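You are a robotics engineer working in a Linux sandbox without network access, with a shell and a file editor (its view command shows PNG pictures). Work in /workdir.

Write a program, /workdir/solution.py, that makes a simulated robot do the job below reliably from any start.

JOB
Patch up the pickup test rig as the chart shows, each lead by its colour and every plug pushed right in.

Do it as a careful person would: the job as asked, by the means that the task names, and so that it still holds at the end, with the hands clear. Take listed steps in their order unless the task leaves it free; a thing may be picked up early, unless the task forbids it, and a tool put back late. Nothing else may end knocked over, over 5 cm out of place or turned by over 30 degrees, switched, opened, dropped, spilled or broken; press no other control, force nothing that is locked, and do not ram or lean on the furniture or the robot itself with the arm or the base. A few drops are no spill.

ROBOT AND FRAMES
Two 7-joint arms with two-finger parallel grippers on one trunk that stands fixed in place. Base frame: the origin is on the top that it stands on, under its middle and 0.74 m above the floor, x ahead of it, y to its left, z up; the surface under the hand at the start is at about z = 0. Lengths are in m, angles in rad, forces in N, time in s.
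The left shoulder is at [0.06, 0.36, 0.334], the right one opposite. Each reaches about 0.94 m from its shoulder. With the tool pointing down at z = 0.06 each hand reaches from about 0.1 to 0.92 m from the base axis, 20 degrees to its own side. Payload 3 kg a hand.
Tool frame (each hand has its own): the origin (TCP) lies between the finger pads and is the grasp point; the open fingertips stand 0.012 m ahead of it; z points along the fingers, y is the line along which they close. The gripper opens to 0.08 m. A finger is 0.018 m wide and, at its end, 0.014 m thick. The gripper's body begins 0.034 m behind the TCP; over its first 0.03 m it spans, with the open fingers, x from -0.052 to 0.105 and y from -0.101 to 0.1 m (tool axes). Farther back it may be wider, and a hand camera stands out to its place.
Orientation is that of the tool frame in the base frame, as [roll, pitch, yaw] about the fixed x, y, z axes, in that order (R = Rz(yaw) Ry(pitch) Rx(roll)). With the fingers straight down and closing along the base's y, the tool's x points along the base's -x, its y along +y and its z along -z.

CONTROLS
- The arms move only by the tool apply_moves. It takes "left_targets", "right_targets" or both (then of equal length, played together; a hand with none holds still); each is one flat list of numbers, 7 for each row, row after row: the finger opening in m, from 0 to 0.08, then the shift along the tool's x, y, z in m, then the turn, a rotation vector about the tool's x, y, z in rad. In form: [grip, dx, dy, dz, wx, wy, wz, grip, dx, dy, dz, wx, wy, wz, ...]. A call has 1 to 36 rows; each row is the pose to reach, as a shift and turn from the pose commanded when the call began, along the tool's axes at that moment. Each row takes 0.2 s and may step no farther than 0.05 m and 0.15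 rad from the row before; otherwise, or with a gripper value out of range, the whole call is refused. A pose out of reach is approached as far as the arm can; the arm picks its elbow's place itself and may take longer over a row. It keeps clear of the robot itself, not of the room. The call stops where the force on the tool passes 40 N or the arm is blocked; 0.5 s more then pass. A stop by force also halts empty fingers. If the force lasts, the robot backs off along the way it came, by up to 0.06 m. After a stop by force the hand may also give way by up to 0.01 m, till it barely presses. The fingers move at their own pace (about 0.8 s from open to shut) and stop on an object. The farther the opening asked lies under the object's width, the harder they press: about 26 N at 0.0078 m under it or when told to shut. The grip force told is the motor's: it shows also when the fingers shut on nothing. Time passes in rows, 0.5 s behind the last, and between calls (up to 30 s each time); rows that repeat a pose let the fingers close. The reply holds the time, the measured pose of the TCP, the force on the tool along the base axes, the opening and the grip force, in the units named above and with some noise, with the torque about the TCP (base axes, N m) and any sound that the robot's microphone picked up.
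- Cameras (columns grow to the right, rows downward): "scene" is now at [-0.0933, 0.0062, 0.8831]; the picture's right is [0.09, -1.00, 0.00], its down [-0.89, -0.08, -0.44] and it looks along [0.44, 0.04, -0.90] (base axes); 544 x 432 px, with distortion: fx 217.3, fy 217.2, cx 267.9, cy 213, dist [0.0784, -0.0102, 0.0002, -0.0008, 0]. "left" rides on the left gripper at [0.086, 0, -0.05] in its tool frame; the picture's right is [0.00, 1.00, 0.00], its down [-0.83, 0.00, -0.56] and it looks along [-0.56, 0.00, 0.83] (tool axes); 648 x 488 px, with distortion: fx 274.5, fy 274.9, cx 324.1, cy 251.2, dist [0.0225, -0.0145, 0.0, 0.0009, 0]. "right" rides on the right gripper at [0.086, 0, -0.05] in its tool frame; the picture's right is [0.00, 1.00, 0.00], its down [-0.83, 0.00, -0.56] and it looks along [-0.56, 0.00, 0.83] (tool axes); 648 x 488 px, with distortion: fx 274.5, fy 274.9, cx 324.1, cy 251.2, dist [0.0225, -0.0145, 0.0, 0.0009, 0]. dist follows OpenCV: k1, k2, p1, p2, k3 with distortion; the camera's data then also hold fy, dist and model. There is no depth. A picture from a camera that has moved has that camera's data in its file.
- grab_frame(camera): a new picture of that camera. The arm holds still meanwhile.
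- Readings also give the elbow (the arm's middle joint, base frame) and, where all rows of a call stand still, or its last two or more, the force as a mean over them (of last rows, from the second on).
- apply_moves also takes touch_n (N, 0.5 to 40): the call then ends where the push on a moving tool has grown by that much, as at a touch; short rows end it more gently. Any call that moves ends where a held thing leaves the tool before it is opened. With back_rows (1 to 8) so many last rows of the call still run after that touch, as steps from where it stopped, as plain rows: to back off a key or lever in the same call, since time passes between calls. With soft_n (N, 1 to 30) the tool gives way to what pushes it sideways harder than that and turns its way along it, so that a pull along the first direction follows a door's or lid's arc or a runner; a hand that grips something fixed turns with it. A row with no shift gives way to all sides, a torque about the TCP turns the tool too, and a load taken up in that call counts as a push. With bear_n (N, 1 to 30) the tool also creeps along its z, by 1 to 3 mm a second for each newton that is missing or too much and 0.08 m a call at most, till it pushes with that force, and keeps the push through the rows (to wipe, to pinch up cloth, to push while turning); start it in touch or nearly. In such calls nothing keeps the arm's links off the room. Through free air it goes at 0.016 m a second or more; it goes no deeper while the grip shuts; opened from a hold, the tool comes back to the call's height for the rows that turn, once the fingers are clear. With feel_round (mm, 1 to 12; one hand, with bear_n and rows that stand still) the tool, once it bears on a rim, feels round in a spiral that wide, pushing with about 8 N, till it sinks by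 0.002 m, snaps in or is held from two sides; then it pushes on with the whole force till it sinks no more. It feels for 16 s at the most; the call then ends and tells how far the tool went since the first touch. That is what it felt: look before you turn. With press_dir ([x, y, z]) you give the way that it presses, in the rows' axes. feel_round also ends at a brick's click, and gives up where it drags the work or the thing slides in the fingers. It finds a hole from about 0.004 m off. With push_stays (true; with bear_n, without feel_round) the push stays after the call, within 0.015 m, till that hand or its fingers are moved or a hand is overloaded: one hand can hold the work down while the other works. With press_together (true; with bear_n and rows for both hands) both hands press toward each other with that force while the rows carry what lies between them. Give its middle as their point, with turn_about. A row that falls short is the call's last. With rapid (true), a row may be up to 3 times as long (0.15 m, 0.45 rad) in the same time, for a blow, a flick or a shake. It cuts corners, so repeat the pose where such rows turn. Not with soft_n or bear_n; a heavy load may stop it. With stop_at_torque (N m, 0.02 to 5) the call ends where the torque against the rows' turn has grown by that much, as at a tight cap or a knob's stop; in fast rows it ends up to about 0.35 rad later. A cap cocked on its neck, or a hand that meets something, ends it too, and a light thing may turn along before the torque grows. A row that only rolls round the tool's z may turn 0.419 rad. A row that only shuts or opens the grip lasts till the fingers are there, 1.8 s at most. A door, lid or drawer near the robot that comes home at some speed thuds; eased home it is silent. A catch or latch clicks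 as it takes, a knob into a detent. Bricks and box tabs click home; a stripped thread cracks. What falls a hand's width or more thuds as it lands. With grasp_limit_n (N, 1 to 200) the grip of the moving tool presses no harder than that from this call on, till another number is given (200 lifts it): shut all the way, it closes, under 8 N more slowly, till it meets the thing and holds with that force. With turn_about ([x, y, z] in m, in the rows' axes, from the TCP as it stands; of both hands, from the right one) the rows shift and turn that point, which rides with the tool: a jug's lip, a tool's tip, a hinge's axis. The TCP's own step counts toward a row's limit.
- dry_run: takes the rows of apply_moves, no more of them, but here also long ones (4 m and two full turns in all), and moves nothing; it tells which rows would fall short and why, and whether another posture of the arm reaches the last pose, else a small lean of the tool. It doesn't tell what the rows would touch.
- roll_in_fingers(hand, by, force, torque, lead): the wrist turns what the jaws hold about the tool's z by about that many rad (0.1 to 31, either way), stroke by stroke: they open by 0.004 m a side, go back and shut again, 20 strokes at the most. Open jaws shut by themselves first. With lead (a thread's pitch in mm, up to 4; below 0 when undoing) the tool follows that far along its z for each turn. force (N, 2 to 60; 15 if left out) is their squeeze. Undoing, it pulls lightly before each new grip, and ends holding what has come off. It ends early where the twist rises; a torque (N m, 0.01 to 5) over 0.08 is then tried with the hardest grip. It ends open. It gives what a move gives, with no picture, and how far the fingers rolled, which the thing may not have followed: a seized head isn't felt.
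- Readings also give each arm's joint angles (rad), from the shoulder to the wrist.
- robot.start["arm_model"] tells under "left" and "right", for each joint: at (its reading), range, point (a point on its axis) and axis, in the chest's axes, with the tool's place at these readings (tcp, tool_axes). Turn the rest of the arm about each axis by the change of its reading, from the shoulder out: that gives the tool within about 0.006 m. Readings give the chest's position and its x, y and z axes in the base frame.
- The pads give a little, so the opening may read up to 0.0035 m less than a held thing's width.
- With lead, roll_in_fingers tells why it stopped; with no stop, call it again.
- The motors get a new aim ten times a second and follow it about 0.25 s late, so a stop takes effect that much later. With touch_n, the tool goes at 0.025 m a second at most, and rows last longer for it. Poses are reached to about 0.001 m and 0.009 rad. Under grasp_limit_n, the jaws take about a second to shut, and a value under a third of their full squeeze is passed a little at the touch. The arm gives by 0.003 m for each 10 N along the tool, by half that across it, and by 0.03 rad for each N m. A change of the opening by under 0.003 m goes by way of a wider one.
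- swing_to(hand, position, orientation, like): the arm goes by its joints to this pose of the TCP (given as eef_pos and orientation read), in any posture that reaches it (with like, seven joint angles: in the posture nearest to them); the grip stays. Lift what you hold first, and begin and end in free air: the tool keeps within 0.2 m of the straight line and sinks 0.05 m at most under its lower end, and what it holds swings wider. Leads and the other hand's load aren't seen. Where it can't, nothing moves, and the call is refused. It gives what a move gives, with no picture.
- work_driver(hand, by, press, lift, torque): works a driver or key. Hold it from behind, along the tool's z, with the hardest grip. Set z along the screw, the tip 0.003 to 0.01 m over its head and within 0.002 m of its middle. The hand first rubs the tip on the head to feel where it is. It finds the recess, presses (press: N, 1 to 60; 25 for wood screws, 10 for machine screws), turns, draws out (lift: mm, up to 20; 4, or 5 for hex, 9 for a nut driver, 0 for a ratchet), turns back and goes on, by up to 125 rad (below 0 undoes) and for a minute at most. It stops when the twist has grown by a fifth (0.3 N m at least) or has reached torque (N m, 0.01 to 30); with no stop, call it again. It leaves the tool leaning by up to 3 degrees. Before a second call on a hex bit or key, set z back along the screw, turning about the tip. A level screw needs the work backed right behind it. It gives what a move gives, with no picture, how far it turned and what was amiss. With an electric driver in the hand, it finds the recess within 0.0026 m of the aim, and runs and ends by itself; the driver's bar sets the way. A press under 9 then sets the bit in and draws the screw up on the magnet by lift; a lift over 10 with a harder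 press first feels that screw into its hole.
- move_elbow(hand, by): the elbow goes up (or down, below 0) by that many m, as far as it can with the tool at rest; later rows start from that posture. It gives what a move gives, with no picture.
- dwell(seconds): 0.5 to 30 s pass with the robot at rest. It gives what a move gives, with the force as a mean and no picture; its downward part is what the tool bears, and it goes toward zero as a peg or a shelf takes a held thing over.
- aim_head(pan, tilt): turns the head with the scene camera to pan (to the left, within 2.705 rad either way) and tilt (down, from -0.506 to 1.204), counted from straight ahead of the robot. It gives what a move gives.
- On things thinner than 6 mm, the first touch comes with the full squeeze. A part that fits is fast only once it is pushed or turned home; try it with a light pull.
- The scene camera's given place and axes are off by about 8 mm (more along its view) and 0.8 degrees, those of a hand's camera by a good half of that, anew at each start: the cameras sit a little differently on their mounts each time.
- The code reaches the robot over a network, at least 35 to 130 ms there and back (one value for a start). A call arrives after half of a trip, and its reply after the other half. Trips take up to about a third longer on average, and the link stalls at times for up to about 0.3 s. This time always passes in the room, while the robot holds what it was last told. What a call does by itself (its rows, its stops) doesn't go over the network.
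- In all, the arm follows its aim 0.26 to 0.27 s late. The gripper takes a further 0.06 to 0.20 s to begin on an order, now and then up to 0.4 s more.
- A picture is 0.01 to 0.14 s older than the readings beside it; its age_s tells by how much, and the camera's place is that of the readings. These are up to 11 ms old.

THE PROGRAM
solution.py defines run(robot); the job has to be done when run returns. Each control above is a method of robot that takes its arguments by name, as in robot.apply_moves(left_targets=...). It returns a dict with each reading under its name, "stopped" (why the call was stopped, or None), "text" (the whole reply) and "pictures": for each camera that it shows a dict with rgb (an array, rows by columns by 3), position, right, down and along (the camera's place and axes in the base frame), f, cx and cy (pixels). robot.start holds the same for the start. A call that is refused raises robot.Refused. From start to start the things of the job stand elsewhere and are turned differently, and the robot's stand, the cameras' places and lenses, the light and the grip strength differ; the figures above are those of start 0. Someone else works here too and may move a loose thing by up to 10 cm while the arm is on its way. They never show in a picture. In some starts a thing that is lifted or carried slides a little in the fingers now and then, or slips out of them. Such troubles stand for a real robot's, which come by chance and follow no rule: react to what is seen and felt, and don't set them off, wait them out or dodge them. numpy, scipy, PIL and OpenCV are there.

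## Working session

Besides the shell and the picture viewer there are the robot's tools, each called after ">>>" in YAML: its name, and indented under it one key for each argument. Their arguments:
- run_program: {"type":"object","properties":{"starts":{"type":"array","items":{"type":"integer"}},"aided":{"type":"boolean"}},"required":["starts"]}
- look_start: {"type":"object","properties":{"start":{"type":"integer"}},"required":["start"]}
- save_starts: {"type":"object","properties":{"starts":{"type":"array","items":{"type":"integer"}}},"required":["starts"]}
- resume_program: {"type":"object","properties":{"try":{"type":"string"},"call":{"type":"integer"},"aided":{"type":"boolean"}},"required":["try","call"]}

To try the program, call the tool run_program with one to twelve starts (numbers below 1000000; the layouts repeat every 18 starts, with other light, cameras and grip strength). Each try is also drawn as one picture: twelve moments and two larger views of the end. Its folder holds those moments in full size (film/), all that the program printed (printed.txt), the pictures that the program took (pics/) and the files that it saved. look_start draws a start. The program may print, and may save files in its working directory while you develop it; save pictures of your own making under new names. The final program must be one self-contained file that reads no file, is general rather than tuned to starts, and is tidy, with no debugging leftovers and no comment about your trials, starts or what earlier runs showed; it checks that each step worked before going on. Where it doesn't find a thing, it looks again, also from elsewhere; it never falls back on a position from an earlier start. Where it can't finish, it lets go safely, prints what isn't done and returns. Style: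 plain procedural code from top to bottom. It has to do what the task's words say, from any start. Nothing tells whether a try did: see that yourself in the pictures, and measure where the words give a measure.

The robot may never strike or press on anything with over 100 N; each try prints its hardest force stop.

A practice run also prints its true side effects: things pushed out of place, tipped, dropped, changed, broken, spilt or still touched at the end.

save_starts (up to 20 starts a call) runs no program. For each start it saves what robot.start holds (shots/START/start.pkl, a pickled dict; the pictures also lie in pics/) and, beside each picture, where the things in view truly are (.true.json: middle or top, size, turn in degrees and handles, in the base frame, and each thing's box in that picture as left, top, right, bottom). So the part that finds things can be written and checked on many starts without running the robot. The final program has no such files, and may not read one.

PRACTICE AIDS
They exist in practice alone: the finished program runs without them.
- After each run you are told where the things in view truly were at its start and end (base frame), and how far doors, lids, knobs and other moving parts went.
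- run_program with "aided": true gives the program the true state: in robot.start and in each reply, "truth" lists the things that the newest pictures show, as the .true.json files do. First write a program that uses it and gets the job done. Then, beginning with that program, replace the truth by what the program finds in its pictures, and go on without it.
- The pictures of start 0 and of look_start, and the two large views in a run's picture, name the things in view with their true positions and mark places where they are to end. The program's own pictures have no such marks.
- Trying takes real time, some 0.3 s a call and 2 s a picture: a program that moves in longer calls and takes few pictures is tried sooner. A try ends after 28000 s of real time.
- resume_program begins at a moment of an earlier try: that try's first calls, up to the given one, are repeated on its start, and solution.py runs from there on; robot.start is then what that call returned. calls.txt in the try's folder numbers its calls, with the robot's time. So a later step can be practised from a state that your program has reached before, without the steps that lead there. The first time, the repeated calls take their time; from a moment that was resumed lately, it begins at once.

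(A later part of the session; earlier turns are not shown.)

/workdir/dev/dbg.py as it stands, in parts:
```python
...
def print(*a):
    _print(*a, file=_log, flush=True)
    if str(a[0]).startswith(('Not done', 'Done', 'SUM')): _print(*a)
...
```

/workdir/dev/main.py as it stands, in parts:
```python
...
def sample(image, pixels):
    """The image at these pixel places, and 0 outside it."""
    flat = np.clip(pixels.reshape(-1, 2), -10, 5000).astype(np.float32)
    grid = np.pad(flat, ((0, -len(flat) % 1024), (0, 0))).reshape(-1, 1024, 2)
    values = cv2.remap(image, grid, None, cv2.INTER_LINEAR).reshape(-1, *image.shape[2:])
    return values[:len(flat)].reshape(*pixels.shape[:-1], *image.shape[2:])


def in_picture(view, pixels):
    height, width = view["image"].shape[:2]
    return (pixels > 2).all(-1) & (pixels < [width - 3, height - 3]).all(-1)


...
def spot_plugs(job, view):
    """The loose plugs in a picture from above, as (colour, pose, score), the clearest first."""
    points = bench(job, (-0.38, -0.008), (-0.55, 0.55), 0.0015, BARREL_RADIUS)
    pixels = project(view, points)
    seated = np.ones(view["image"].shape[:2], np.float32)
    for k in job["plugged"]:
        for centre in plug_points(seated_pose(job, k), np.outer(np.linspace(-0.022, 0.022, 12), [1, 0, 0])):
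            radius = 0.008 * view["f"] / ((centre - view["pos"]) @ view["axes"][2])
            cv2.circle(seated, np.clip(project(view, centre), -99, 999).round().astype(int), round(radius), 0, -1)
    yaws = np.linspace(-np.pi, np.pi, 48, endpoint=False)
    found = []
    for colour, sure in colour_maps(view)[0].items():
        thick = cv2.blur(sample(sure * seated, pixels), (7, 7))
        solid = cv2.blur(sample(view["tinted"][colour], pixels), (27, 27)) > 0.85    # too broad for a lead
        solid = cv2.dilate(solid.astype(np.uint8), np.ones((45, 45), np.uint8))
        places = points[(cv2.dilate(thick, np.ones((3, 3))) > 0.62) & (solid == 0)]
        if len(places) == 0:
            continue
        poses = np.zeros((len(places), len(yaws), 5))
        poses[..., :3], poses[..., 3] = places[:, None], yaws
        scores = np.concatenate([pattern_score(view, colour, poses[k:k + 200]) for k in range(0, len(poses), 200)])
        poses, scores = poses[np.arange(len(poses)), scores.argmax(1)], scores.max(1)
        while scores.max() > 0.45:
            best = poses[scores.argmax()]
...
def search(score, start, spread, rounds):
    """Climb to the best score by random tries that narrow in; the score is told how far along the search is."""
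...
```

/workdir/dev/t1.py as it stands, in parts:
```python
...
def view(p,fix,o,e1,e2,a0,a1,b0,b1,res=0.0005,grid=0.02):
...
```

```bash
cd /workdir && sed -n 790,1100p dev/main.py
```

```text
    if reach_down(job, *grasp) > 0.0055:
        return None
    move(job, aimed(job), grip=0.0)
    if not 0.0095 < felt(job, "finger_gap") < 0.0138:
        return None
    return hold_from(pose, tool_pose(job)[0], yaw, lean)


def let_go(job):
    """Open the fingers a little and draw them up and away."""
    place, yaw, lean = aimed(job)
    if job["grip"][job["hand"]] < 0.02:
        move(job, (place, yaw, lean), grip=0.024)
    move(job, (place + 0.03 * hand_axes(yaw, lean)[:, 2], yaw, lean), step=0.03)
    rise(job, 0.12)


def set_down(job, spot, yaw, lean):
    """Lay what the hand holds on the bench at a spot (ahead, side) and let go."""
    if felt(job, "finger_gap") > 0.0015:
        over = on_rig(job, *spot, 0.045)
        rise(job, 0.045)
        move(job, (over, yaw, lean), step=0.02)
        move(job, (over + (fingertip_drop(lean) - 0.043) * UP, yaw, lean), step=0.005, touch_n=4)
    let_go(job)


def tug(job, views, colour, pose, others, survey_view):
    """Pinch a lead's cable and draw its plug out to a free spot. Without a pose, the plug is one that is hidden."""
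    points = bench(job, (-0.33, -0.03), (-0.5, 0.5), 0.003).reshape(-1, 3)
    own = [colour_maps(view)[0][colour] for view in views]
    points = points[seen_in_all(views, own, points) > 0.6]
    if pose is None:
        known = [seated_pose(job, k) for k in job["wires"][colour] if k in job["plugged"]] + others
        costs = -8 * np.min([np.linalg.norm(points - other[:3], axis=1) for other in known] or [0 * points[:, 0]], 0)
    else:
        costs = 25 * np.linalg.norm(points - along_plug(pose, BOOT_END - 0.02), axis=1)
    pinches = []
    for yaw in job["yaw"] + np.linspace(-np.pi / 2, np.pi / 2, 18, endpoint=False):
        line = np.outer(np.linspace(-0.012, 0.012, 7), heading(yaw))
        pads = np.concatenate([line + side * heading(yaw + np.pi / 2)
                               for side in (-0.024, -0.02, -0.016, -0.012, -0.008, 0.008, 0.012, 0.016, 0.02, 0.024)])
        along = seen_in_all(views, own, points[:, None] + line).mean(-1)
        beside = clutter(job, views, others + [pose] * (pose is not None), points[:, None] + pads).mean(-1)
        pinches += [(cost + 3 * troubles_near(job, point, 0.015), point, yaw)
                    for cost, point in zip((costs + 20 * beside - 4 * along)[along > 0.6], points[along > 0.6])]
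    pinches = [(point * [1, 1, 0] + (job["origin"][2] + fingertip_drop(0) + 0.0002) * UP, yaw)
               for _, point, yaw in sorted(pinches, key=lambda pinch: pinch[0])]
    pinches = (pinch for pinch in pinches if clear_of_rig(job, *pinch, 0.0, 0.018))
    for place, yaw in itertools.islice(pinches, 0, 60, 4):
        if pose is None:
            ahead, side, _ = rig_coordinates(job, place)
            spot, turn = (max(ahead - 0.1, -0.22), side if ahead > -0.14 else side - 0.1 * np.sign(side)), 0.0
        else:
            ahead, side = free_spot(job, survey_view, colour, pose[:3])
            turn = np.clip(wrap(job["yaw"] - pose[3]), -1.5, 1.5)
            offset = hand_axes(turn - job["yaw"], 0) @ (place - pose[:3])
            spot = (max(ahead + offset[0], -0.22), side + offset[1])
        for yaw in sorted((yaw, yaw - np.pi, yaw + np.pi), key=lambda way: abs(way + turn / 2))[:2]:
            if in_reach(job, (place + 0.09 * UP, yaw, 0.0), (place, yaw, 0.0), (on_rig(job, *spot, 0.03), yaw + turn, 0.0)):
                job["troubles"].append(place)
                move(job, (place + 0.1 * UP, yaw, 0.0), grip=0.018)
                if reach_down(job, place, yaw, 0.0, 0.018) < 0.002:
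                    move(job, aimed(job), grip=0.0)
                    set_down(job, spot, yaw + turn, 0.0)
                else:
                    let_go(job)
                return


# ---------------------------------------------------------------- plugging in

def before_socket(job, hold, k):
    """The pose from which the held plug is measured: tipped forward, with the mat behind it."""
    return on_rig(job, -0.12, SOCKET_SIDE[k], CARRY_HEIGHT), job["yaw"], -hold[4] - 0.55


def carry(job, hold, k, landing):
    """Bring the held plug before its socket. With a landing, the lead is lifted over the others, and its
    hanging plug is laid down at that side. Returns whether the plug is still held."""
    place, yaw, lean = aimed(job)
    ahead, side, _ = rig_coordinates(job, place)
    square = job["yaw"]
    move(job, (on_rig(job, ahead, side, 0.055), yaw, lean),
         (on_rig(job, min(ahead, -0.1), side, CARRY_HEIGHT), yaw, min(lean, 0.1)), step=0.02)
    if landing is not None and holding(job):
        move(job, (on_rig(job, -0.11, side, HANG_HEIGHT), square, 0.0),
             (on_rig(job, -0.1, landing, HANG_HEIGHT), square, 0.0), step=0.025)
        for ahead, up, step in ((-0.02, HANG_HEIGHT - 0.015, 0.012), (-0.02, HANG_HEIGHT - 0.07, 0.015), (-0.13, 0.21, 0.02)):
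            if holding(job):
                move(job, (on_rig(job, ahead, landing, up), square, 0.0), step=step)
    if holding(job):
        move(job, (before_socket(job, hold, k)[0], square, 0.0), step=0.025)
    return holding(job)


def measure_hold(job, colour, hold, k):
    """See how the plug lies in the fingers now. Returns the hold, or None if it is not clear or the plug is gone."""
    move(job, before_socket(job, hold, k), step=0.025, hold=2)
    if not holding(job):
        return None
    view = look(job)
    place, axes = tool_pose(job)
    frame = axes * [-1, 1, -1]
    return fit_hold(dict(view, pos=(view["pos"] - place) @ frame, axes=view["axes"] @ frame), colour, hold)


def tip_depth(job, hold, k):
    place, axes = tool_pose(job)
    return (place + axes * [-1, 1, -1] @ along_plug(hold, TIP) - job["sockets"][k]) @ heading(job["yaw"])


def press_home(job, hold, k):
    """Push a plug whose pin is in its socket till it snaps. Returns whether it did."""
    for limit in (20, 24, 28):
        place, yaw, lean = aimed(job)
        rest = TIP - SHOULDER + 0.011 - tip_depth(job, hold, k)
        stopped = move(job, (place + rest * heading(job["yaw"]), yaw, lean), step=0.004, touch_n=limit)
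        if "snap" in job["reading"].get("heard", ""):
            return True
        if not stopped or not holding(job):
            break
    return False


def enter(job, colour, hold, k):
    """Feel the pin into socket k. Returns the hold as last seen and whether the pin is in."""
    for miss in ((0, 0), (0, 0), (0, 0.002), (0, -0.002), (0.002, 0), (-0.002, 0)):
        seen = measure_hold(job, colour, hold, k)
        if seen is None or not goes_in(job, seen, k):
            return hold if seen is None else seen, False
        hold = seen
        move(job, pin_at(job, hold, k, -0.04, (0, 0.025)), pin_at(job, hold, k, -0.012, miss), step=0.02)
        if correct(job, pin_at(job, hold, k, -0.005, miss), 0.0008) is None and holding(job):
            move(job, pin_at(job, hold, k, 0.013, miss), step=0.004, touch_n=8)
            if tip_depth(job, hold, k) > 0.007 and felt(job, "contact_force") @ heading(job["yaw"]) > -9:
                return hold, holding(job)
        move(job, pin_at(job, hold, k, -0.02, miss), step=0.02)
    return hold, False


def seat_gap(job, view, k):
    """How far the plug in socket k stands out, or None if none is seen in it."""
    colour, home = job["plugged"][k], seated_pose(job, k)
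    gaps = np.arange(-0.004, 0.028, 0.00025)
    poses = home - np.outer(gaps, np.r_[heading(job["yaw"]), 0, 0])
    likeness = pattern_score(view, colour, poses)
    local, normal = outline(view, home)
    pixels, amount = project(view, plug_points(poses, local)), view["amount"][colour]
    steps = (sample(amount, pixels - 1.5 * normal) - sample(amount, pixels + 1.5 * normal)).mean(-1)
    best = np.argmax(steps * (likeness > likeness.max() - 0.15))
    return gaps[best] if likeness.max() > 0.5 else None


def check_seats(job, sockets):
    """Look at these sockets: a plug that stands out is pushed again, and one that is gone counts as loose.
    Returns whether all were right in."""
    view, all_in = None, True
    for k in sorted(sockets):
        if view is None or abs(rig_coordinates(job, view["pos"])[1] - SOCKET_SIDE[k]) > 0.05:
            view = look_down(job, on_rig(job, -0.04, SOCKET_SIDE[k] - 0.025, 0), 0.205)
        gap = seat_gap(job, view, k)
        if gap is None or gap > 0.002:
            view = look_down(job, on_rig(job, -0.05, SOCKET_SIDE[k] + 0.025, 0), 0.205)
            gap = seat_gap(job, view, k)
        if gap is None:
            del job["plugged"][k]
            all_in = False
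        elif gap > 0.002:
            pose = seated_pose(job, k) - gap * np.r_[heading(job["yaw"]), 0, 0]
            hold = pick(job, job["plugged"][k], pose, (along_plug(pose, -0.006) + 0.006 * UP, job["yaw"], 0.24, 0.028))
            if hold is not None:
                press_home(job, hold, k)
            let_go(job)
            view, all_in = None, False
    return all_in


# ---------------------------------------------------------------- the order of work

def survey(job):
    """The loose plugs as (colour, pose, score), and the views taken. Looks from elsewhere while some are missing."""
    views, sighted = [], []
    for ahead, side, height in ((-0.11, 0.02, 0.37), (-0.14, 0.22, 0.33), (-0.14, -0.18, 0.33)):
        rise(job, 0.12)
        views.append(look_down(job, on_rig(job, ahead, side, 0), height))
        sighted += [(colour, pose, score - 0.1 * troubles_near(job, pose, 0.02))
                    for colour, pose, score in spot_plugs(job, views[-1])]
        plugs = []
        for colour, pose, score in sorted(sighted, key=lambda plug: -plug[2]):
            same = [other for name, other, _ in plugs if name == colour]
            if len(same) < len(free_sockets(job, colour)) and all(plug_distance(pose, other) > 0.003 for other in same):
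                plugs.append((colour, pose, score))
        if sum(score > 0.7 for _, _, score in plugs) == 2 * len(job["wires"]) - len(job["plugged"]):
            break
    return plugs, views


def transport_costs(job, view, colour, side, partner, k):
    """Ways to move a whole lead by the plug at this side to socket k, as (cost, landing of its other plug)."""
    goal = SOCKET_SIDE[k]
    toward_mate = np.sign(SOCKET_SIDE[job["wires"][colour]].mean() - goal)
    others = other_colours(colour)
    loose = [other for other in others if free_sockets(job, other)]
    ways = []
    if partner is not None and (partner - side) * toward_mate > 0 and (partner - goal) * toward_mate > 0.05:
        span = (min(side, partner, goal) - 0.01, max(side, partner, goal) + 0.01)
        ways.append((40 * lead_length(job, view, others, (-0.3, -0.05), span), None))
    for offset in (0.075, 0.1, 0.13, -0.1):
        landing = goal + toward_mate * offset
        span = (min(goal, landing - 0.03), max(goal, landing + 0.03))
        in_the_way = sum(abs(landing - SOCKET_SIDE[j]) < 0.03 for other in loose for j in free_sockets(job, other))
        ways.append((1.5 + 1.5 * (offset < 0) + 8 * abs(abs(offset) - 0.1) + 1.5 * in_the_way
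                     + 30 * lead_length(job, view, loose, (-0.28, -0.05), span)
                     + 25 * lead_length(job, view, others, (-0.18, -0.07), (landing - 0.03, landing + 0.03)), landing))
    return ways


def next_step(job, view, plugs):
    """The plug to take next, as (colour, pose, socket, landing): one that is easy to grip and buries no other."""
    steps = []
    for colour, pose, score in plugs:
        side = rig_coordinates(job, pose[:3])[1]
        rest = [(name, other) for name, other, _ in plugs if other is not pose]
        partner = next((rig_coordinates(job, other[:3])[1] for name, other in rest if name == colour), None)
        foreign = np.array([rig_coordinates(job, other[:3])[1] for name, other in rest if name != colour])
        pads = plane(pose[:3], heading(pose[3]), heading(pose[3] + np.pi / 2), (-0.014, 0.008), (-0.028, 0.028), 0.002)
        crowded = clutter(job, [view], [other for _, other in rest], pads[plug_distance(pads, pose) > 0.005]).mean()
        trouble = 12 * crowded + 5 * max(0.9 - score, 0) + 2 * troubles_near(job, pose, 0.03)
        for k in free_sockets(job, colour):
            cost = trouble + 8 * np.clip(1.5 - np.abs(foreign - SOCKET_SIDE[k]) / 0.03, 0, 1).sum()
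            if len(free_sockets(job, colour)) == 2:
                steps += [(cost + more, colour, pose, k, landing)
                          for more, landing in transport_costs(job, view, colour, side, partner, k)]
            else:
                low, high = np.sort(SOCKET_SIDE[job["wires"][colour]])
                steps.append((cost - 1 + 4 * ((foreign > low) & (foreign < high)).sum(), colour, pose, k, None))
    return min(steps, key=lambda step: step[0])[1:]


def patch_one(job):
    """One try at the next plug."""
    plugs, overviews = survey(job)
    plugs = [plug for plug in plugs if plug[2] > 0.35]
    if not plugs:
        colour = next(colour for colour in job["wires"] if free_sockets(job, colour))
        tug(job, overviews, colour, None, [], overviews[0])
        return
    colour, guess, k, landing = next_step(job, overviews[0], plugs)
    others = [other for _, other, _ in plugs if other is not guess]
    pose, views = examine(job, colour, guess)
    if pose is None:
        job["troubles"].append(guess)
        return
    grasp = reachable_grasp(job, plan_grasps(job, pose, views, others, k))
    if grasp is None:
        tug(job, views, colour, pose, others, overviews[0])
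        return
    hold = pick(job, colour, pose, grasp)
    if hold is None:
        job["troubles"].append(grasp[0])
        let_go(job)
        return
    entered = False
    shallow = hold[2] < -0.0095
    if goes_in(job, hold, k) and not (shallow and landing is not None) and carry(job, hold, k, landing):
        hold, entered = enter(job, colour, hold, k)
    if not entered:
        set_down(job, free_spot(job, overviews[0], colour, aimed(job)[0]), job["yaw"], np.clip(-hold[4], -0.3, 0.35))
        return
    snapped = press_home(job, hold, k)
    job["plugged"][k] = colour
    let_go(job)
    if not snapped:
        check_seats(job, [k])


def patch_all(job):
    """Returns whether every plug was seen to be right in."""
    for _ in range(30):
        if "pop" in job["heard"]:
            job["heard"] = ""
            check_seats(job, job["plugged"])
        if len(job["plugged"]) < 2 * len(job["wires"]):
            patch_one(job)
        elif check_seats(job, job["plugged"]):
            return True
    return False


def run(robot):
    job = {"robot": robot, "reading": robot.start, "hand": "left", "aim": {}, "grip": {}, "fix": {}, "balance": {},
           "yaw": 0.0, "plugged": {}, "wires": None, "heard": "", "troubles": []}
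    for job["hand"] in ("left", "right"):
        place, axes = tool_pose(job)
        job["aim"][job["hand"]] = (place, axes, np.arctan2(-axes[0, 1], axes[1, 1]))
        job["grip"][job["hand"]] = OPEN
    try:
        find_rig(job)
        take_up(job, "left" if job["origin"][1] > -0.08 else "right")
        read_chart(job)
        if not patch_all(job):
            raise GiveUp("too many tries went wrong")
        print("Done: every plug is right in.")
    except (GiveUp, robot.Refused) as why:
        left = [f"{colour} to {SOCKET_NAMES[k]}" for colour in job["wires"] or () for k in free_sockets(job, colour)]
        print(f"Not done ({why}):", ", ".join(left) or ("the check of the seats" if job["wires"] else "all leads"))
        if job["grip"][job["hand"]] == 0:
            ahead, side, _ = rig_coordinates(job, aimed(job)[0])
            set_down(job, (min(ahead, -0.11), side), job["yaw"], 0.1)
    rise(job, 0.3)
```

```bash
cd /workdir && cat dev/dbg.py dev/lg.py dev/pk.py dev/held.py dev/t11.py; ls; ls runs 2>/dev/null | head -40
```

```text
# ======== development wrapper
import pickle, time
np.set_printoptions(suppress=True, precision=4, linewidth=200)
_print = print
_log = open('log.txt', 'w')
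def print(*a):
    _print(*a, file=_log, flush=True)
    if str(a[0]).startswith(('Not done', 'Done', 'SUM')): _print(*a)
DBG = {'n': 0, 'truth': [], 'tag': ''}
class Spy:
    def __init__(s, r): s.r = r; s.start = r.start; s.Refused = r.Refused; s.n = 0
    def __getattr__(s, name):
        f = getattr(s.r, name)
        def g(**kw):
            out = f(**kw); s.n += 1
            if out.get('truth'): DBG['truth'] = out['truth']
            if name == 'apply_moves':
                h = 'left' if 'left_targets' in kw else 'right'
                print(f"    #{s.n} {out['time_s']} {h[0]} n{len(kw[h+'_targets'])//7}", out[h + '_eef_pos'], 'F', out[h + '_contact_force'], 'g', out[h + '_finger_gap'], 'q', np.round(out[h + '_joint angles'], 1), kw.get('touch_n', ''), (out['stopped'] or '').replace('the force on the tool changed by as much as was asked; the commanded pose now li','TOUCH')[:70], out.get('heard', ''),
                      [k + ':' + str(out[k])[:150] for k in out if not k.startswith(('left_', 'right_', 'left joints', 'right joints', 'time', 'chest', 'head ', 'heard', 'stopped', 'text', 'pictures', 'truth'))] or '')
            elif name == 'swing_to': print(f"    #{s.n} {out['time_s']} swing", out[kw['hand'] + '_eef_pos'], out[kw['hand'] + '_joint angles'], out['stopped'])
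            elif name == 'dry_run' and 'short' in out['text']: print('    dry', out['text'][:200])
            return out
        return g
def true_plugs(colour):
    out = []
    for t in DBG['truth']:
        if t['name'] == colour + ' jack plug': out.append((t['centre'], t['yaw'] - 90, t['tilt']))
    return out
def _wrap(name, show):
    f = globals()[name]
    def g(*a, **k):
        t = time.process_time(); old = DBG['tag']; DBG['tag'] = name
        r = f(*a, **k); DBG['tag'] = old
        try: print(name, show(a, r), f'[{time.process_time()-t:.1f}s]')
        except Exception as e: print(name, 'dbg error', repr(e))
        return r
    globals()[name] = g
_look = look
def look(job):
    v = _look(job); DBG['n'] += 1
    d = {k: x for k, x in v.items() if k not in ('image', 'rgb')}
    d.update(png=cv2.imencode('.png', v['rgb'])[1], tag=DBG['tag'], truth=DBG['truth'], tool=tool_pose(job), call=job['robot'].n, job={k: x for k, x in job.items() if k != 'robot'}, extra=DBG.get('extra'))
    pickle.dump(d, open(f"v{DBG['n']:03d}.pk", 'wb'))
    print(f"    view v{DBG['n']:03d} {DBG['tag']}")
    return v
def P(p): return f'({p[0]:.4f} {p[1]:.4f} {p[2]:.4f} y{np.degrees(p[3]):.0f} p{np.degrees(p[4]):.1f})'
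def TC(p): return (p[:3] + 0.0135 * heading(p[3], p[4])).round(4)
_wrap('adjust', lambda a, r: f"n {len(a[1])} fix {r[0]*1000} med {np.median(r[1]):.2f} max {r[1].max():.2f} origin {a[0]['origin']} yaw {a[0]['yaw']:.4f}")
_wrap('calibrate', lambda a, r: f"{r} dev {(rig_coordinates(a[0], a[0]['sockets']) - np.c_[np.zeros(9), SOCKET_SIDE, np.full(9, .03)]).T.round(4).tolist()}")
_wrap('wires_on_chart', lambda a, r: r)
_wrap('spot_plugs', lambda a, r: ' '.join(f'{c[0]}({p[0]:.3f} {p[1]:.3f} {np.degrees(p[3]):.0f} s{s:.2f})' for c, p, s in r))
_wrap('next_step', lambda a, r: f'{r[0]} {P(r[1])} > {r[2]} landing {r[3]}')
_wrap('fit_plug', lambda a, r: f'{P(r[0])} {r[1].round(2)} centre {TC(r[0])} true {true_plugs(a[2])}')
_wrap('examine', lambda a, r: None if r[0] is None else [round(float(pattern_score(v, a[1], r[0])), 2) for v in r[1]])
_wrap('plan_grasps', lambda a, r: [f'{g[0]:.1f}' for g in r[:1]])
_wrap('reachable_grasp', lambda a, r: r and f'cost {[g[0] for g in a[1] if g[1] is r[0]][0]:.2f} {r[0]} yaw {np.degrees(r[1]):.0f} lean {r[2]} open {r[3]:.3f}')
_wrap('pick', lambda a, r: None if r is None else P(r))
_wrap('measure_hold', lambda a, r: None if r is None else P(r))
_wrap('seat_gap', lambda a, r: f'{a[2]} {r if r is None else round(r * 1000, 2)}')
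_wrap('enter', lambda a, r: r[1])
_wrap('survey', lambda a, r: ' '.join(f'{c[0]}({p[0]:.3f} {p[1]:.3f} {np.degrees(p[3]):.0f} s{s:.2f})' for c, p, s in r[0]))
for _n in ('carry', 'press_home', 'tug', 'set_down', 'check_seats', 'free_spot'): _wrap(_n, lambda a, r: r)
_run = run
def run(robot):
    _run(Spy(robot))
import sys,re
for run in sys.argv[1:]:
    print('==',run); out=''
    for l in open(f'/workdir/runs/{run}/log.txt'):
        l=l.rstrip()
        if l.startswith('    view'):
            m=l.split()
            if len(m)==2 or m[2] in('survey',): out+=f'\n{m[1]}'
        elif l.startswith('next_step'):
            m=re.match(r'next_step (\w+) .*\[(.*?)\]\), (\d)',l); v=[float(x) for x in m[2].split(',')]; out+=f' {m[1]}>{m[3]} ({v[0]:.3f} {v[1]:.3f} {v[3]*57.3:.0f})'
        elif l.startswith('examine None'): out+=' EXAM-NONE'
        elif l.startswith('reachable_grasp'): out+=' g:'+(l.split()[2] if 'cost' in l else 'NONE')
        elif l.startswith('pick None'): out+=' PICK-NONE'
        elif l.startswith(('carry','push_in','rake','set_down')): out+=' '+l.split()[0]+(':'+l.split()[1][0] if l.split()[1]!='None' else '')
        elif l.startswith('    #'):
            if 'TOUCH' in l:
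                m=re.search(r'\] (\d+) stopped',l); z=re.search(r'n\d+ \[.*?, .*?, (.*?)\]',l)[1]
                out+=f' T{m[1]}'+(f'@{z}' if m[1] in '45' else '')+('s' if 'snap' in l else '')
            elif 'stopped' in l: out+=' STOP('+l[l.index('stopped'):][:80]+')'
            elif 'reach' in l: out+=' SHORT'
            elif 'swing' in l: out+=' sw'
            for w in ('pop','thud'):
                if w in l: out+=' '+w.upper()
        elif l.startswith(('Not done','Done')): out+='\n'+l
    print(out)
import pickle,glob,cv2,numpy as np,sys
def load(path):
    d=pickle.load(open(path,'rb')); d['rgb']=cv2.imdecode(d['png'],1)
    d['image']=cv2.GaussianBlur(d['rgb'].astype(np.float32),(0,0),0.6); d['path']=path
    return d
def upright(d,gamma=.7):
    im=d['rgb'][::-1,::-1,::-1].astype(float)*d.get('balance',np.ones(3))[::-1]
    return (255*(np.clip(im,0,255)/255.)**gamma).astype('u1').copy()
def montage(ims,cols,out='/workdir/pics/m0.png'):
    ims=list(ims)
    while len(ims)%cols: ims.append(ims[0]*0)
    cv2.imwrite(out,np.vstack([np.hstack(ims[i:i+cols]) for i in range(0,len(ims),cols)]))
if __name__=='__main__':
    cols=int(sys.argv[1]); sc=float(sys.argv[2]); crop=[int(x) for x in sys.argv[3].split(',')] if sys.argv[3]!='-' else [0,0,648,488]
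    ims=[];run=None
    for n in sys.argv[4:]:
        if not n.isdigit(): run=n; continue
        d=load(f'/workdir/runs/{run}/v{int(n):03d}.pk')
        im=cv2.resize(upright(d)[crop[1]:crop[3],crop[0]:crop[2]],None,fx=sc,fy=sc,interpolation=cv2.INTER_CUBIC if sc>1 else cv2.INTER_AREA)
        cv2.putText(im,f'{run} v{n} {d["tag"]}',(3,14),0,.45,(0,255,255),1); ims.append(im)
    montage(ims,cols)
import sys; sys.path.insert(0,'/workdir/dev')
from pk import *
exec(open('/workdir/dev/main.py').read())
np.set_printoptions(suppress=True,precision=4,linewidth=200)
def true_pose(d):
    p,R=d['tool']
    t=min([t for t in d['truth'] if 'jack plug' in t['name']],key=lambda t:np.linalg.norm(np.array(t['centre'])-p))
    yaw,pitch=np.radians(t['yaw']-90),np.radians(t['tilt']-90)
    if heading(yaw,pitch)@R[:,0]>0: yaw+=np.pi
    return np.r_[np.array(t['centre'])-0.0135*heading(yaw,pitch),wrap(yaw),pitch]
def held_views(tag,runs):
    out=[]
    for r in runs:
        for f in sorted(glob.glob(f'/workdir/runs/{r}/v*.pk')):
            d=pickle.load(open(f,'rb'))
            if d['tag']==tag: out.append(load(f))
    return out
def ring(along,r,n=40):
    a=np.linspace(0,2*np.pi,n); return np.c_[np.full(n,along),r*np.sin(a),r*np.cos(a)]
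def crop(d,poses=(),S=5,box=(282,45,372,215),rings=((TIP-.002,.0025),(SHOULDER,.0064),(BARREL_FRONT,.0067),(-.017,.0067),(BARREL_BACK,.0045),(BOOT_END,.0028))):
    im=cv2.resize(upright(d,.6)[box[1]:box[3],box[0]:box[2]],None,fx=S,fy=S,interpolation=cv2.INTER_CUBIC)
    for pose,c in zip(poses,((0,255,255),(255,0,255))):
        for a,r in rings:
            px=project(d,plug_points(pose,ring(a,r))); px=(np.array([647,487])-px-box[:2]+.5)*S-.5
            for q in px: cv2.circle(im,tuple(int(round(x)) for x in q),1,c,-1)
    cv2.putText(im,d['path'][-18:-3],(3,14),0,.45,(0,255,255),1)
    return im
if __name__=='__main__':
    vs=[load(f'/workdir/runs/008_start{s}/v{n:03d}.pk') for s,n in ((3,43),(16,43),(10,29),(2,22))]
    montage([crop(d,[true_pose(d)],S=4) for d in vs]+[crop(d,S=4) for d in vs],4)
import sys,time; sys.path.insert(0,'/workdir/dev')
from held import *
for run,n in [a.split(':') for a in sys.argv[1:]]:
    v=load(f'/workdir/runs/{run}/v{int(n):03d}.pk'); job=dict(v['job'],troubles=[])
    t=time.time(); pl=spot_plugs(job,v); t1=time.time()
    print(run,n,' '.join(f'{c[0]}({p[0]:.3f} {p[1]:.3f} {np.degrees(p[3]):.0f} s{s:.2f})' for c,p,s in pl))
    r=next_step(job,v,[p for p in pl if p[2]>.6]); print('   ',r,round(t1-t,1),round(time.time()-t1,1))
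dev
pics
runs
shots
solution.py
start0
002_start1
003_start0
004_start0
005_start0
006_start0
007_start0
007_start1
008_start10
008_start15
008_start16
008_start2
008_start3
008_start6
009_start1
009_start15
009_start6
```

```bash
cd /workdir && grep -n "view v" runs/008_start3/log.txt | head -16; grep -n "view v" runs/008_start16/log.txt | head -14; grep -n "view v" runs/008_start6/log.txt | head -14; python dev/t11.py 008_start3:10 008_start16:10 008_start6:10 008_start10:10 008_start2:10 008_start15:10; python dev/pk.py 2 1 - 008_start3 10 008_start16 10 008_start6 10 008_start10 10
```

```text
3:    view v001 
5:    view v002 calibrate
8:    view v003 calibrate
10:    view v004 calibrate
12:    view v005 calibrate
14:    view v006 calibrate
16:    view v007 calibrate
18:    view v008 calibrate
24:    view v009 
27:    view v010 
31:    view v011 examine
33:    view v012 examine
38:    view v013 pick
45:    view v014 heldA
47:    view v015 heldB
49:    view v016 heldC
4:    view v001 
7:    view v002 calibrate
10:    view v003 calibrate
12:    view v004 calibrate
14:    view v005 calibrate
16:    view v006 calibrate
18:    view v007 calibrate
20:    view v008 calibrate
26:    view v009 
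29:    view v010 
34:    view v011 examine
36:    view v012 examine
41:    view v013 pick
48:    view v014 heldA
4:    view v001 
7:    view v002 calibrate
10:    view v003 calibrate
12:    view v004 calibrate
14:    view v005 calibrate
16:    view v006 calibrate
18:    view v007 calibrate
20:    view v008 calibrate
26:    view v009 
29:    view v010 
34:    view v011 examine
36:    view v012 examine
41:    view v013 pick
48:    view v014 heldA
008_start3 10 g(0.375 -0.144 30 s1.06) g(0.395 -0.186 30 s1.06) o(0.363 0.053 22 s1.03) r(0.375 -0.036 7 s1.02) o(0.348 0.096 22 s1.02) r(0.369 0.011 7 s1.01) b(0.364 0.224 15 s0.98) b(0.375 0.179 15 s0.97) r(0.296 -0.360 157 s0.71) r(0.375 -0.364 105 s0.61) r(0.363 -0.373 0 s0.58)
    ('red', array([0.369 , 0.0108, 0.0064, 0.1309, 0.    ]), 0, np.float64(0.328)) 2.2 0.2
008_start16 10 r(0.333 -0.139 -22 s1.03) r(0.345 -0.105 -22 s1.02) g(0.291 -0.252 -22 s1.02) b(0.366 0.077 -15 s1.02) o(0.353 0.012 15 s1.01) b(0.377 0.122 -15 s1.01) o(0.365 -0.028 15 s1.01) g(0.308 -0.210 -15 s1.01) r(0.297 -0.457 172 s0.69) r(0.374 -0.465 105 s0.62) r(0.364 -0.474 0 s0.58) r(0.357 -0.463 112 s0.45)
    ('red', array([ 0.3333, -0.1392,  0.0069, -0.3927,  0.    ]), 0, np.float64(0.328)) 2.3 0.2
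008_start6 10 r(0.275 -0.140 -38 s1.03) g(0.351 -0.288 30 s1.03) g(0.330 -0.248 30 s1.03) b(0.320 0.127 0 s1.01) b(0.320 0.174 0 s1.01) r(0.319 -0.078 -22 s1.00) o(0.353 0.025 15 s0.98) o(0.353 -0.033 7 s0.94)
    ('red', array([ 0.3186, -0.0781,  0.0061, -0.3927,  0.    ]), 0, np.float64(0.328)) 1.5 0.2
008_start10 10 o(0.377 0.466 22 s1.02) r(0.400 0.279 7 s1.02) o(0.393 0.424 22 s1.01) g(0.376 0.151 -15 s1.01) g(0.391 0.195 -15 s1.01) r(0.393 0.324 7 s1.00) b(0.386 0.528 0 s1.00) b(0.387 0.573 0 s0.98) r(0.294 -0.018 157 s0.57)
    ('red', array([0.393 , 0.3239, 0.0069, 0.1309, 0.    ]), 0, np.float64(0.328)) 1.5 0.2
008_start2 10 g(0.353 -0.176 15 s1.05) g(0.343 -0.131 15 s1.05) o(0.372 0.044 -30 s1.04) r(0.344 -0.073 0 s1.02) r(0.345 -0.028 0 s1.02) o(0.392 0.086 -30 s1.01) b(0.374 0.179 -15 s1.00) b(0.384 0.224 -15 s0.99)
    ('red', array([ 0.3454, -0.0276,  0.0067,  0.    ,  0.    ]), 0, np.float64(0.328)) 1.5 0.3
008_start15 10 g(0.385 -0.184 7 s1.02) r(0.360 -0.047 -15 s1.02) r(0.349 -0.082 -15 s1.01) g(0.391 -0.230 7 s1.01) o(0.362 0.080 22 s1.00) b(0.377 0.178 0 s0.99) b(0.375 0.224 0 s0.98) o(0.389 0.037 30 s0.96) r(0.295 -0.361 157 s0.67) r(0.373 -0.364 105 s0.60) r(0.366 -0.376 0 s0.60) r(0.355 -0.364 75 s0.46)
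    ('red', array([ 0.3495, -0.0818,  0.0068, -0.2618,  0.    ]), 0, np.float64(0.328)) 2.6 0.2
```

View /workdir/pics/m0.png

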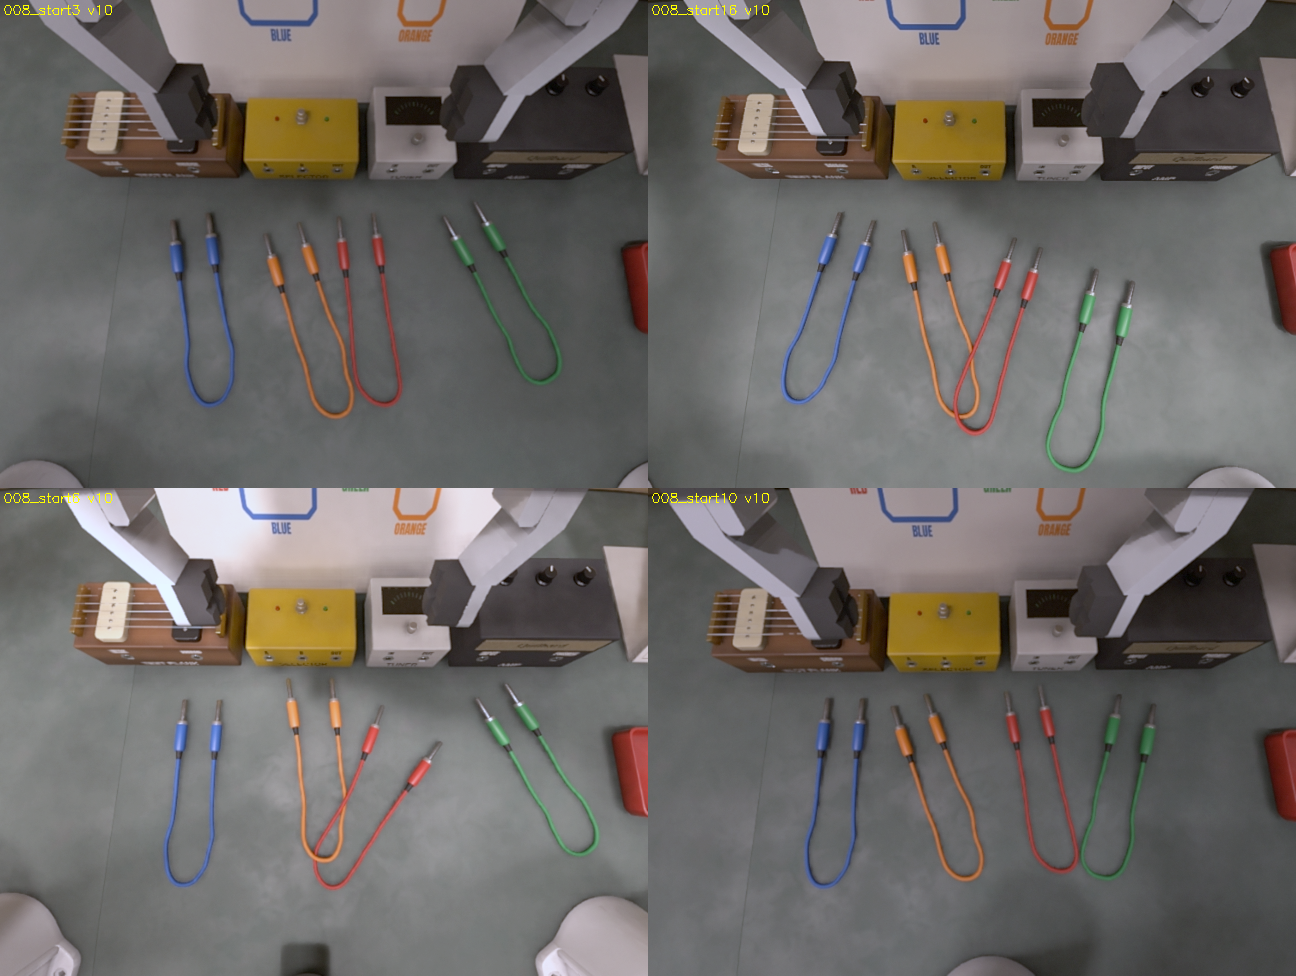

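```bash
cd /workdir && python - <<'E'
import re
s=open('dev/main.py').read()
old='''        solid = cv2.blur(sample(view["tinted"][colour], pixels), (27, 27)) > 0.85    # too broad for a lead
        solid = cv2.dilate(solid.astype(np.uint8), np.ones((45, 45), np.uint8))
'''
new='''        solid = cv2.blur(sample(view["tinted"][colour], pixels), (27, 27)) > 0.8 * shown    # too broad for a lead
        solid = cv2.dilate(solid.astype(np.uint8), np.ones((55, 55), np.uint8))
'''
assert old in s
s=s.replace(old,new)
old='''    yaws = np.linspace(-np.pi, np.pi, 48, endpoint=False)
    found = []
'''
new='''    shown = np.maximum(cv2.blur(in_picture(view, pixels).astype(np.float32), (27, 27)), 0.4)
    yaws = np.linspace(-np.pi, np.pi, 48, endpoint=False)
    found = []
'''
assert old in s
s=s.replace(old,new)
open('dev/main.py','w').write(s)
E
python dev/t11.py 008_start3:10 008_start16:10 008_start6:10 008_start10:10 008_start2:10 008_start15:10
cat > dev/lg.py <<'E'
import sys,re
for run in sys.argv[1:]:
    print('==',run); out=''; t=0; call=0; last=''
    for l in open(f'/workdir/runs/{run}/log.txt'):
        l=l.rstrip()
        if l.startswith('    view'):
            m=l.split()
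            tag=m[2] if len(m)>2 else ''
            if tag=='survey': out+=(f'\n#{call} {m[1]}' if last!='survey' else f',{m[1][1:]}')
            last=tag
        elif l.startswith('next_step'):
            m=re.match(r'next_step (\w+) \((.*?)\) > (\d) landing (\S+)',l); v=m[2].split()
            out+=f' {m[1]}>{m[3]} ({v[0][:5]} {v[1][:-1]} {v[3]})'+(f' L{float(m[4]):.2f}' if m[4]!='None' else '')
        elif l.startswith('calibrate F'): out+=' CAL-FAIL'
        elif l.startswith('examine None'): out+=' EXAM-NONE'
        elif l.startswith('reachable_grasp'): out+=' g:'+(l.split()[2][:3] if 'cost' in l else 'NONE')
        elif l.startswith('pick None'): out+=' PICK-NONE'
        elif l.startswith('measure_hold'):
            v=l.split()
            out+=' HOLD-NONE' if v[1]=='None' else f' h({float(v[1][1:])*1000:.0f},{float(v[3])*1000:.0f},{v[5][1:-1]})'
        elif l.startswith('seat_gap'): out+=' s'+l.split()[1]+':'+l.split()[2]
        elif l.startswith(('carry F','enter F','press_home F')): out+=' '+l.split()[0].upper()+'-F'
        elif l.startswith(('tug','set_down')): out+=' '+l.split()[0].upper()
        elif 'dbg error' in l: out+=' ['+l+']'
        elif l.startswith('    #'):
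            call=l.split()[0][1:]; t=l.split()[1]
            if 'TOUCH' in l:
                m=re.search(r'\] (\d+) stopped',l); z=re.search(r'n\d+ \[.*?, .*?, (.*?)\]',l)[1]
                out+=f' T{m[1]}'+(f'@{z}' if m[1] in '45' else '')+('s' if 'snap' in l else '')
            elif 'stopped' in l: out+=' STOP('+l[l.index('stopped'):][:80]+')'
            elif 'reach' in l: out+=' SHORT'
            elif 'swing' in l: out+=' sw'
            elif 'snap' in l: out+=' snap'
            for w in ('pop','thud'):
                if w in l: out+=' '+w.upper()
        elif l.startswith(('Not done','Done')): out+=f'\n{l} t={t} calls={call}'
    print(out)
E
cat dev/main.py dev/dbg.py > solution.py
```

```text
008_start3 10 g(0.375 -0.144 30 s1.06) g(0.395 -0.186 30 s1.06) o(0.363 0.053 22 s1.03) r(0.375 -0.036 7 s1.02) o(0.348 0.096 22 s1.02) r(0.369 0.011 7 s1.01) b(0.364 0.224 15 s0.98) b(0.375 0.179 15 s0.97)
    ('red', array([0.369 , 0.0108, 0.0064, 0.1309, 0.    ]), 0, np.float64(0.328)) 1.6 0.2
008_start16 10 r(0.333 -0.139 -22 s1.03) r(0.345 -0.105 -22 s1.02) g(0.291 -0.252 -22 s1.02) b(0.366 0.077 -15 s1.02) o(0.353 0.012 15 s1.01) b(0.377 0.122 -15 s1.01) o(0.365 -0.028 15 s1.01) g(0.308 -0.210 -15 s1.01)
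    ('red', array([ 0.3333, -0.1392,  0.0069, -0.3927,  0.    ]), 0, np.float64(0.328)) 1.4 0.2
008_start6 10 r(0.275 -0.140 -38 s1.03) g(0.351 -0.288 30 s1.03) g(0.330 -0.248 30 s1.03) b(0.320 0.127 0 s1.01) b(0.320 0.174 0 s1.01) r(0.319 -0.078 -22 s1.00) o(0.353 0.025 15 s0.98) o(0.353 -0.033 7 s0.94)
    ('red', array([ 0.3186, -0.0781,  0.0061, -0.3927,  0.    ]), 0, np.float64(0.328)) 1.9 0.2
008_start10 10 o(0.377 0.466 22 s1.02) r(0.400 0.279 7 s1.02) o(0.393 0.424 22 s1.01) g(0.376 0.151 -15 s1.01) g(0.391 0.195 -15 s1.01) r(0.393 0.324 7 s1.00) b(0.386 0.528 0 s1.00) b(0.387 0.573 0 s0.98)
    ('red', array([0.393 , 0.3239, 0.0069, 0.1309, 0.    ]), 0, np.float64(0.328)) 1.4 0.2
008_start2 10 g(0.353 -0.176 15 s1.05) g(0.343 -0.131 15 s1.05) o(0.372 0.044 -30 s1.04) r(0.344 -0.073 0 s1.02) r(0.345 -0.028 0 s1.02) o(0.392 0.086 -30 s1.01) b(0.374 0.179 -15 s1.00) b(0.384 0.224 -15 s0.99)
    ('red', array([ 0.3454, -0.0276,  0.0067,  0.    ,  0.    ]), 0, np.float64(0.328)) 1.4 0.2
008_start15 10 g(0.385 -0.184 7 s1.02) r(0.360 -0.047 -15 s1.02) r(0.349 -0.082 -15 s1.01) g(0.391 -0.230 7 s1.01) o(0.362 0.080 22 s1.00) b(0.377 0.178 0 s0.99) b(0.375 0.224 0 s0.98) o(0.389 0.037 30 s0.96)
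    ('red', array([ 0.3495, -0.0818,  0.0068, -0.2618,  0.    ]), 0, np.float64(0.328)) 1.4 0.2
```

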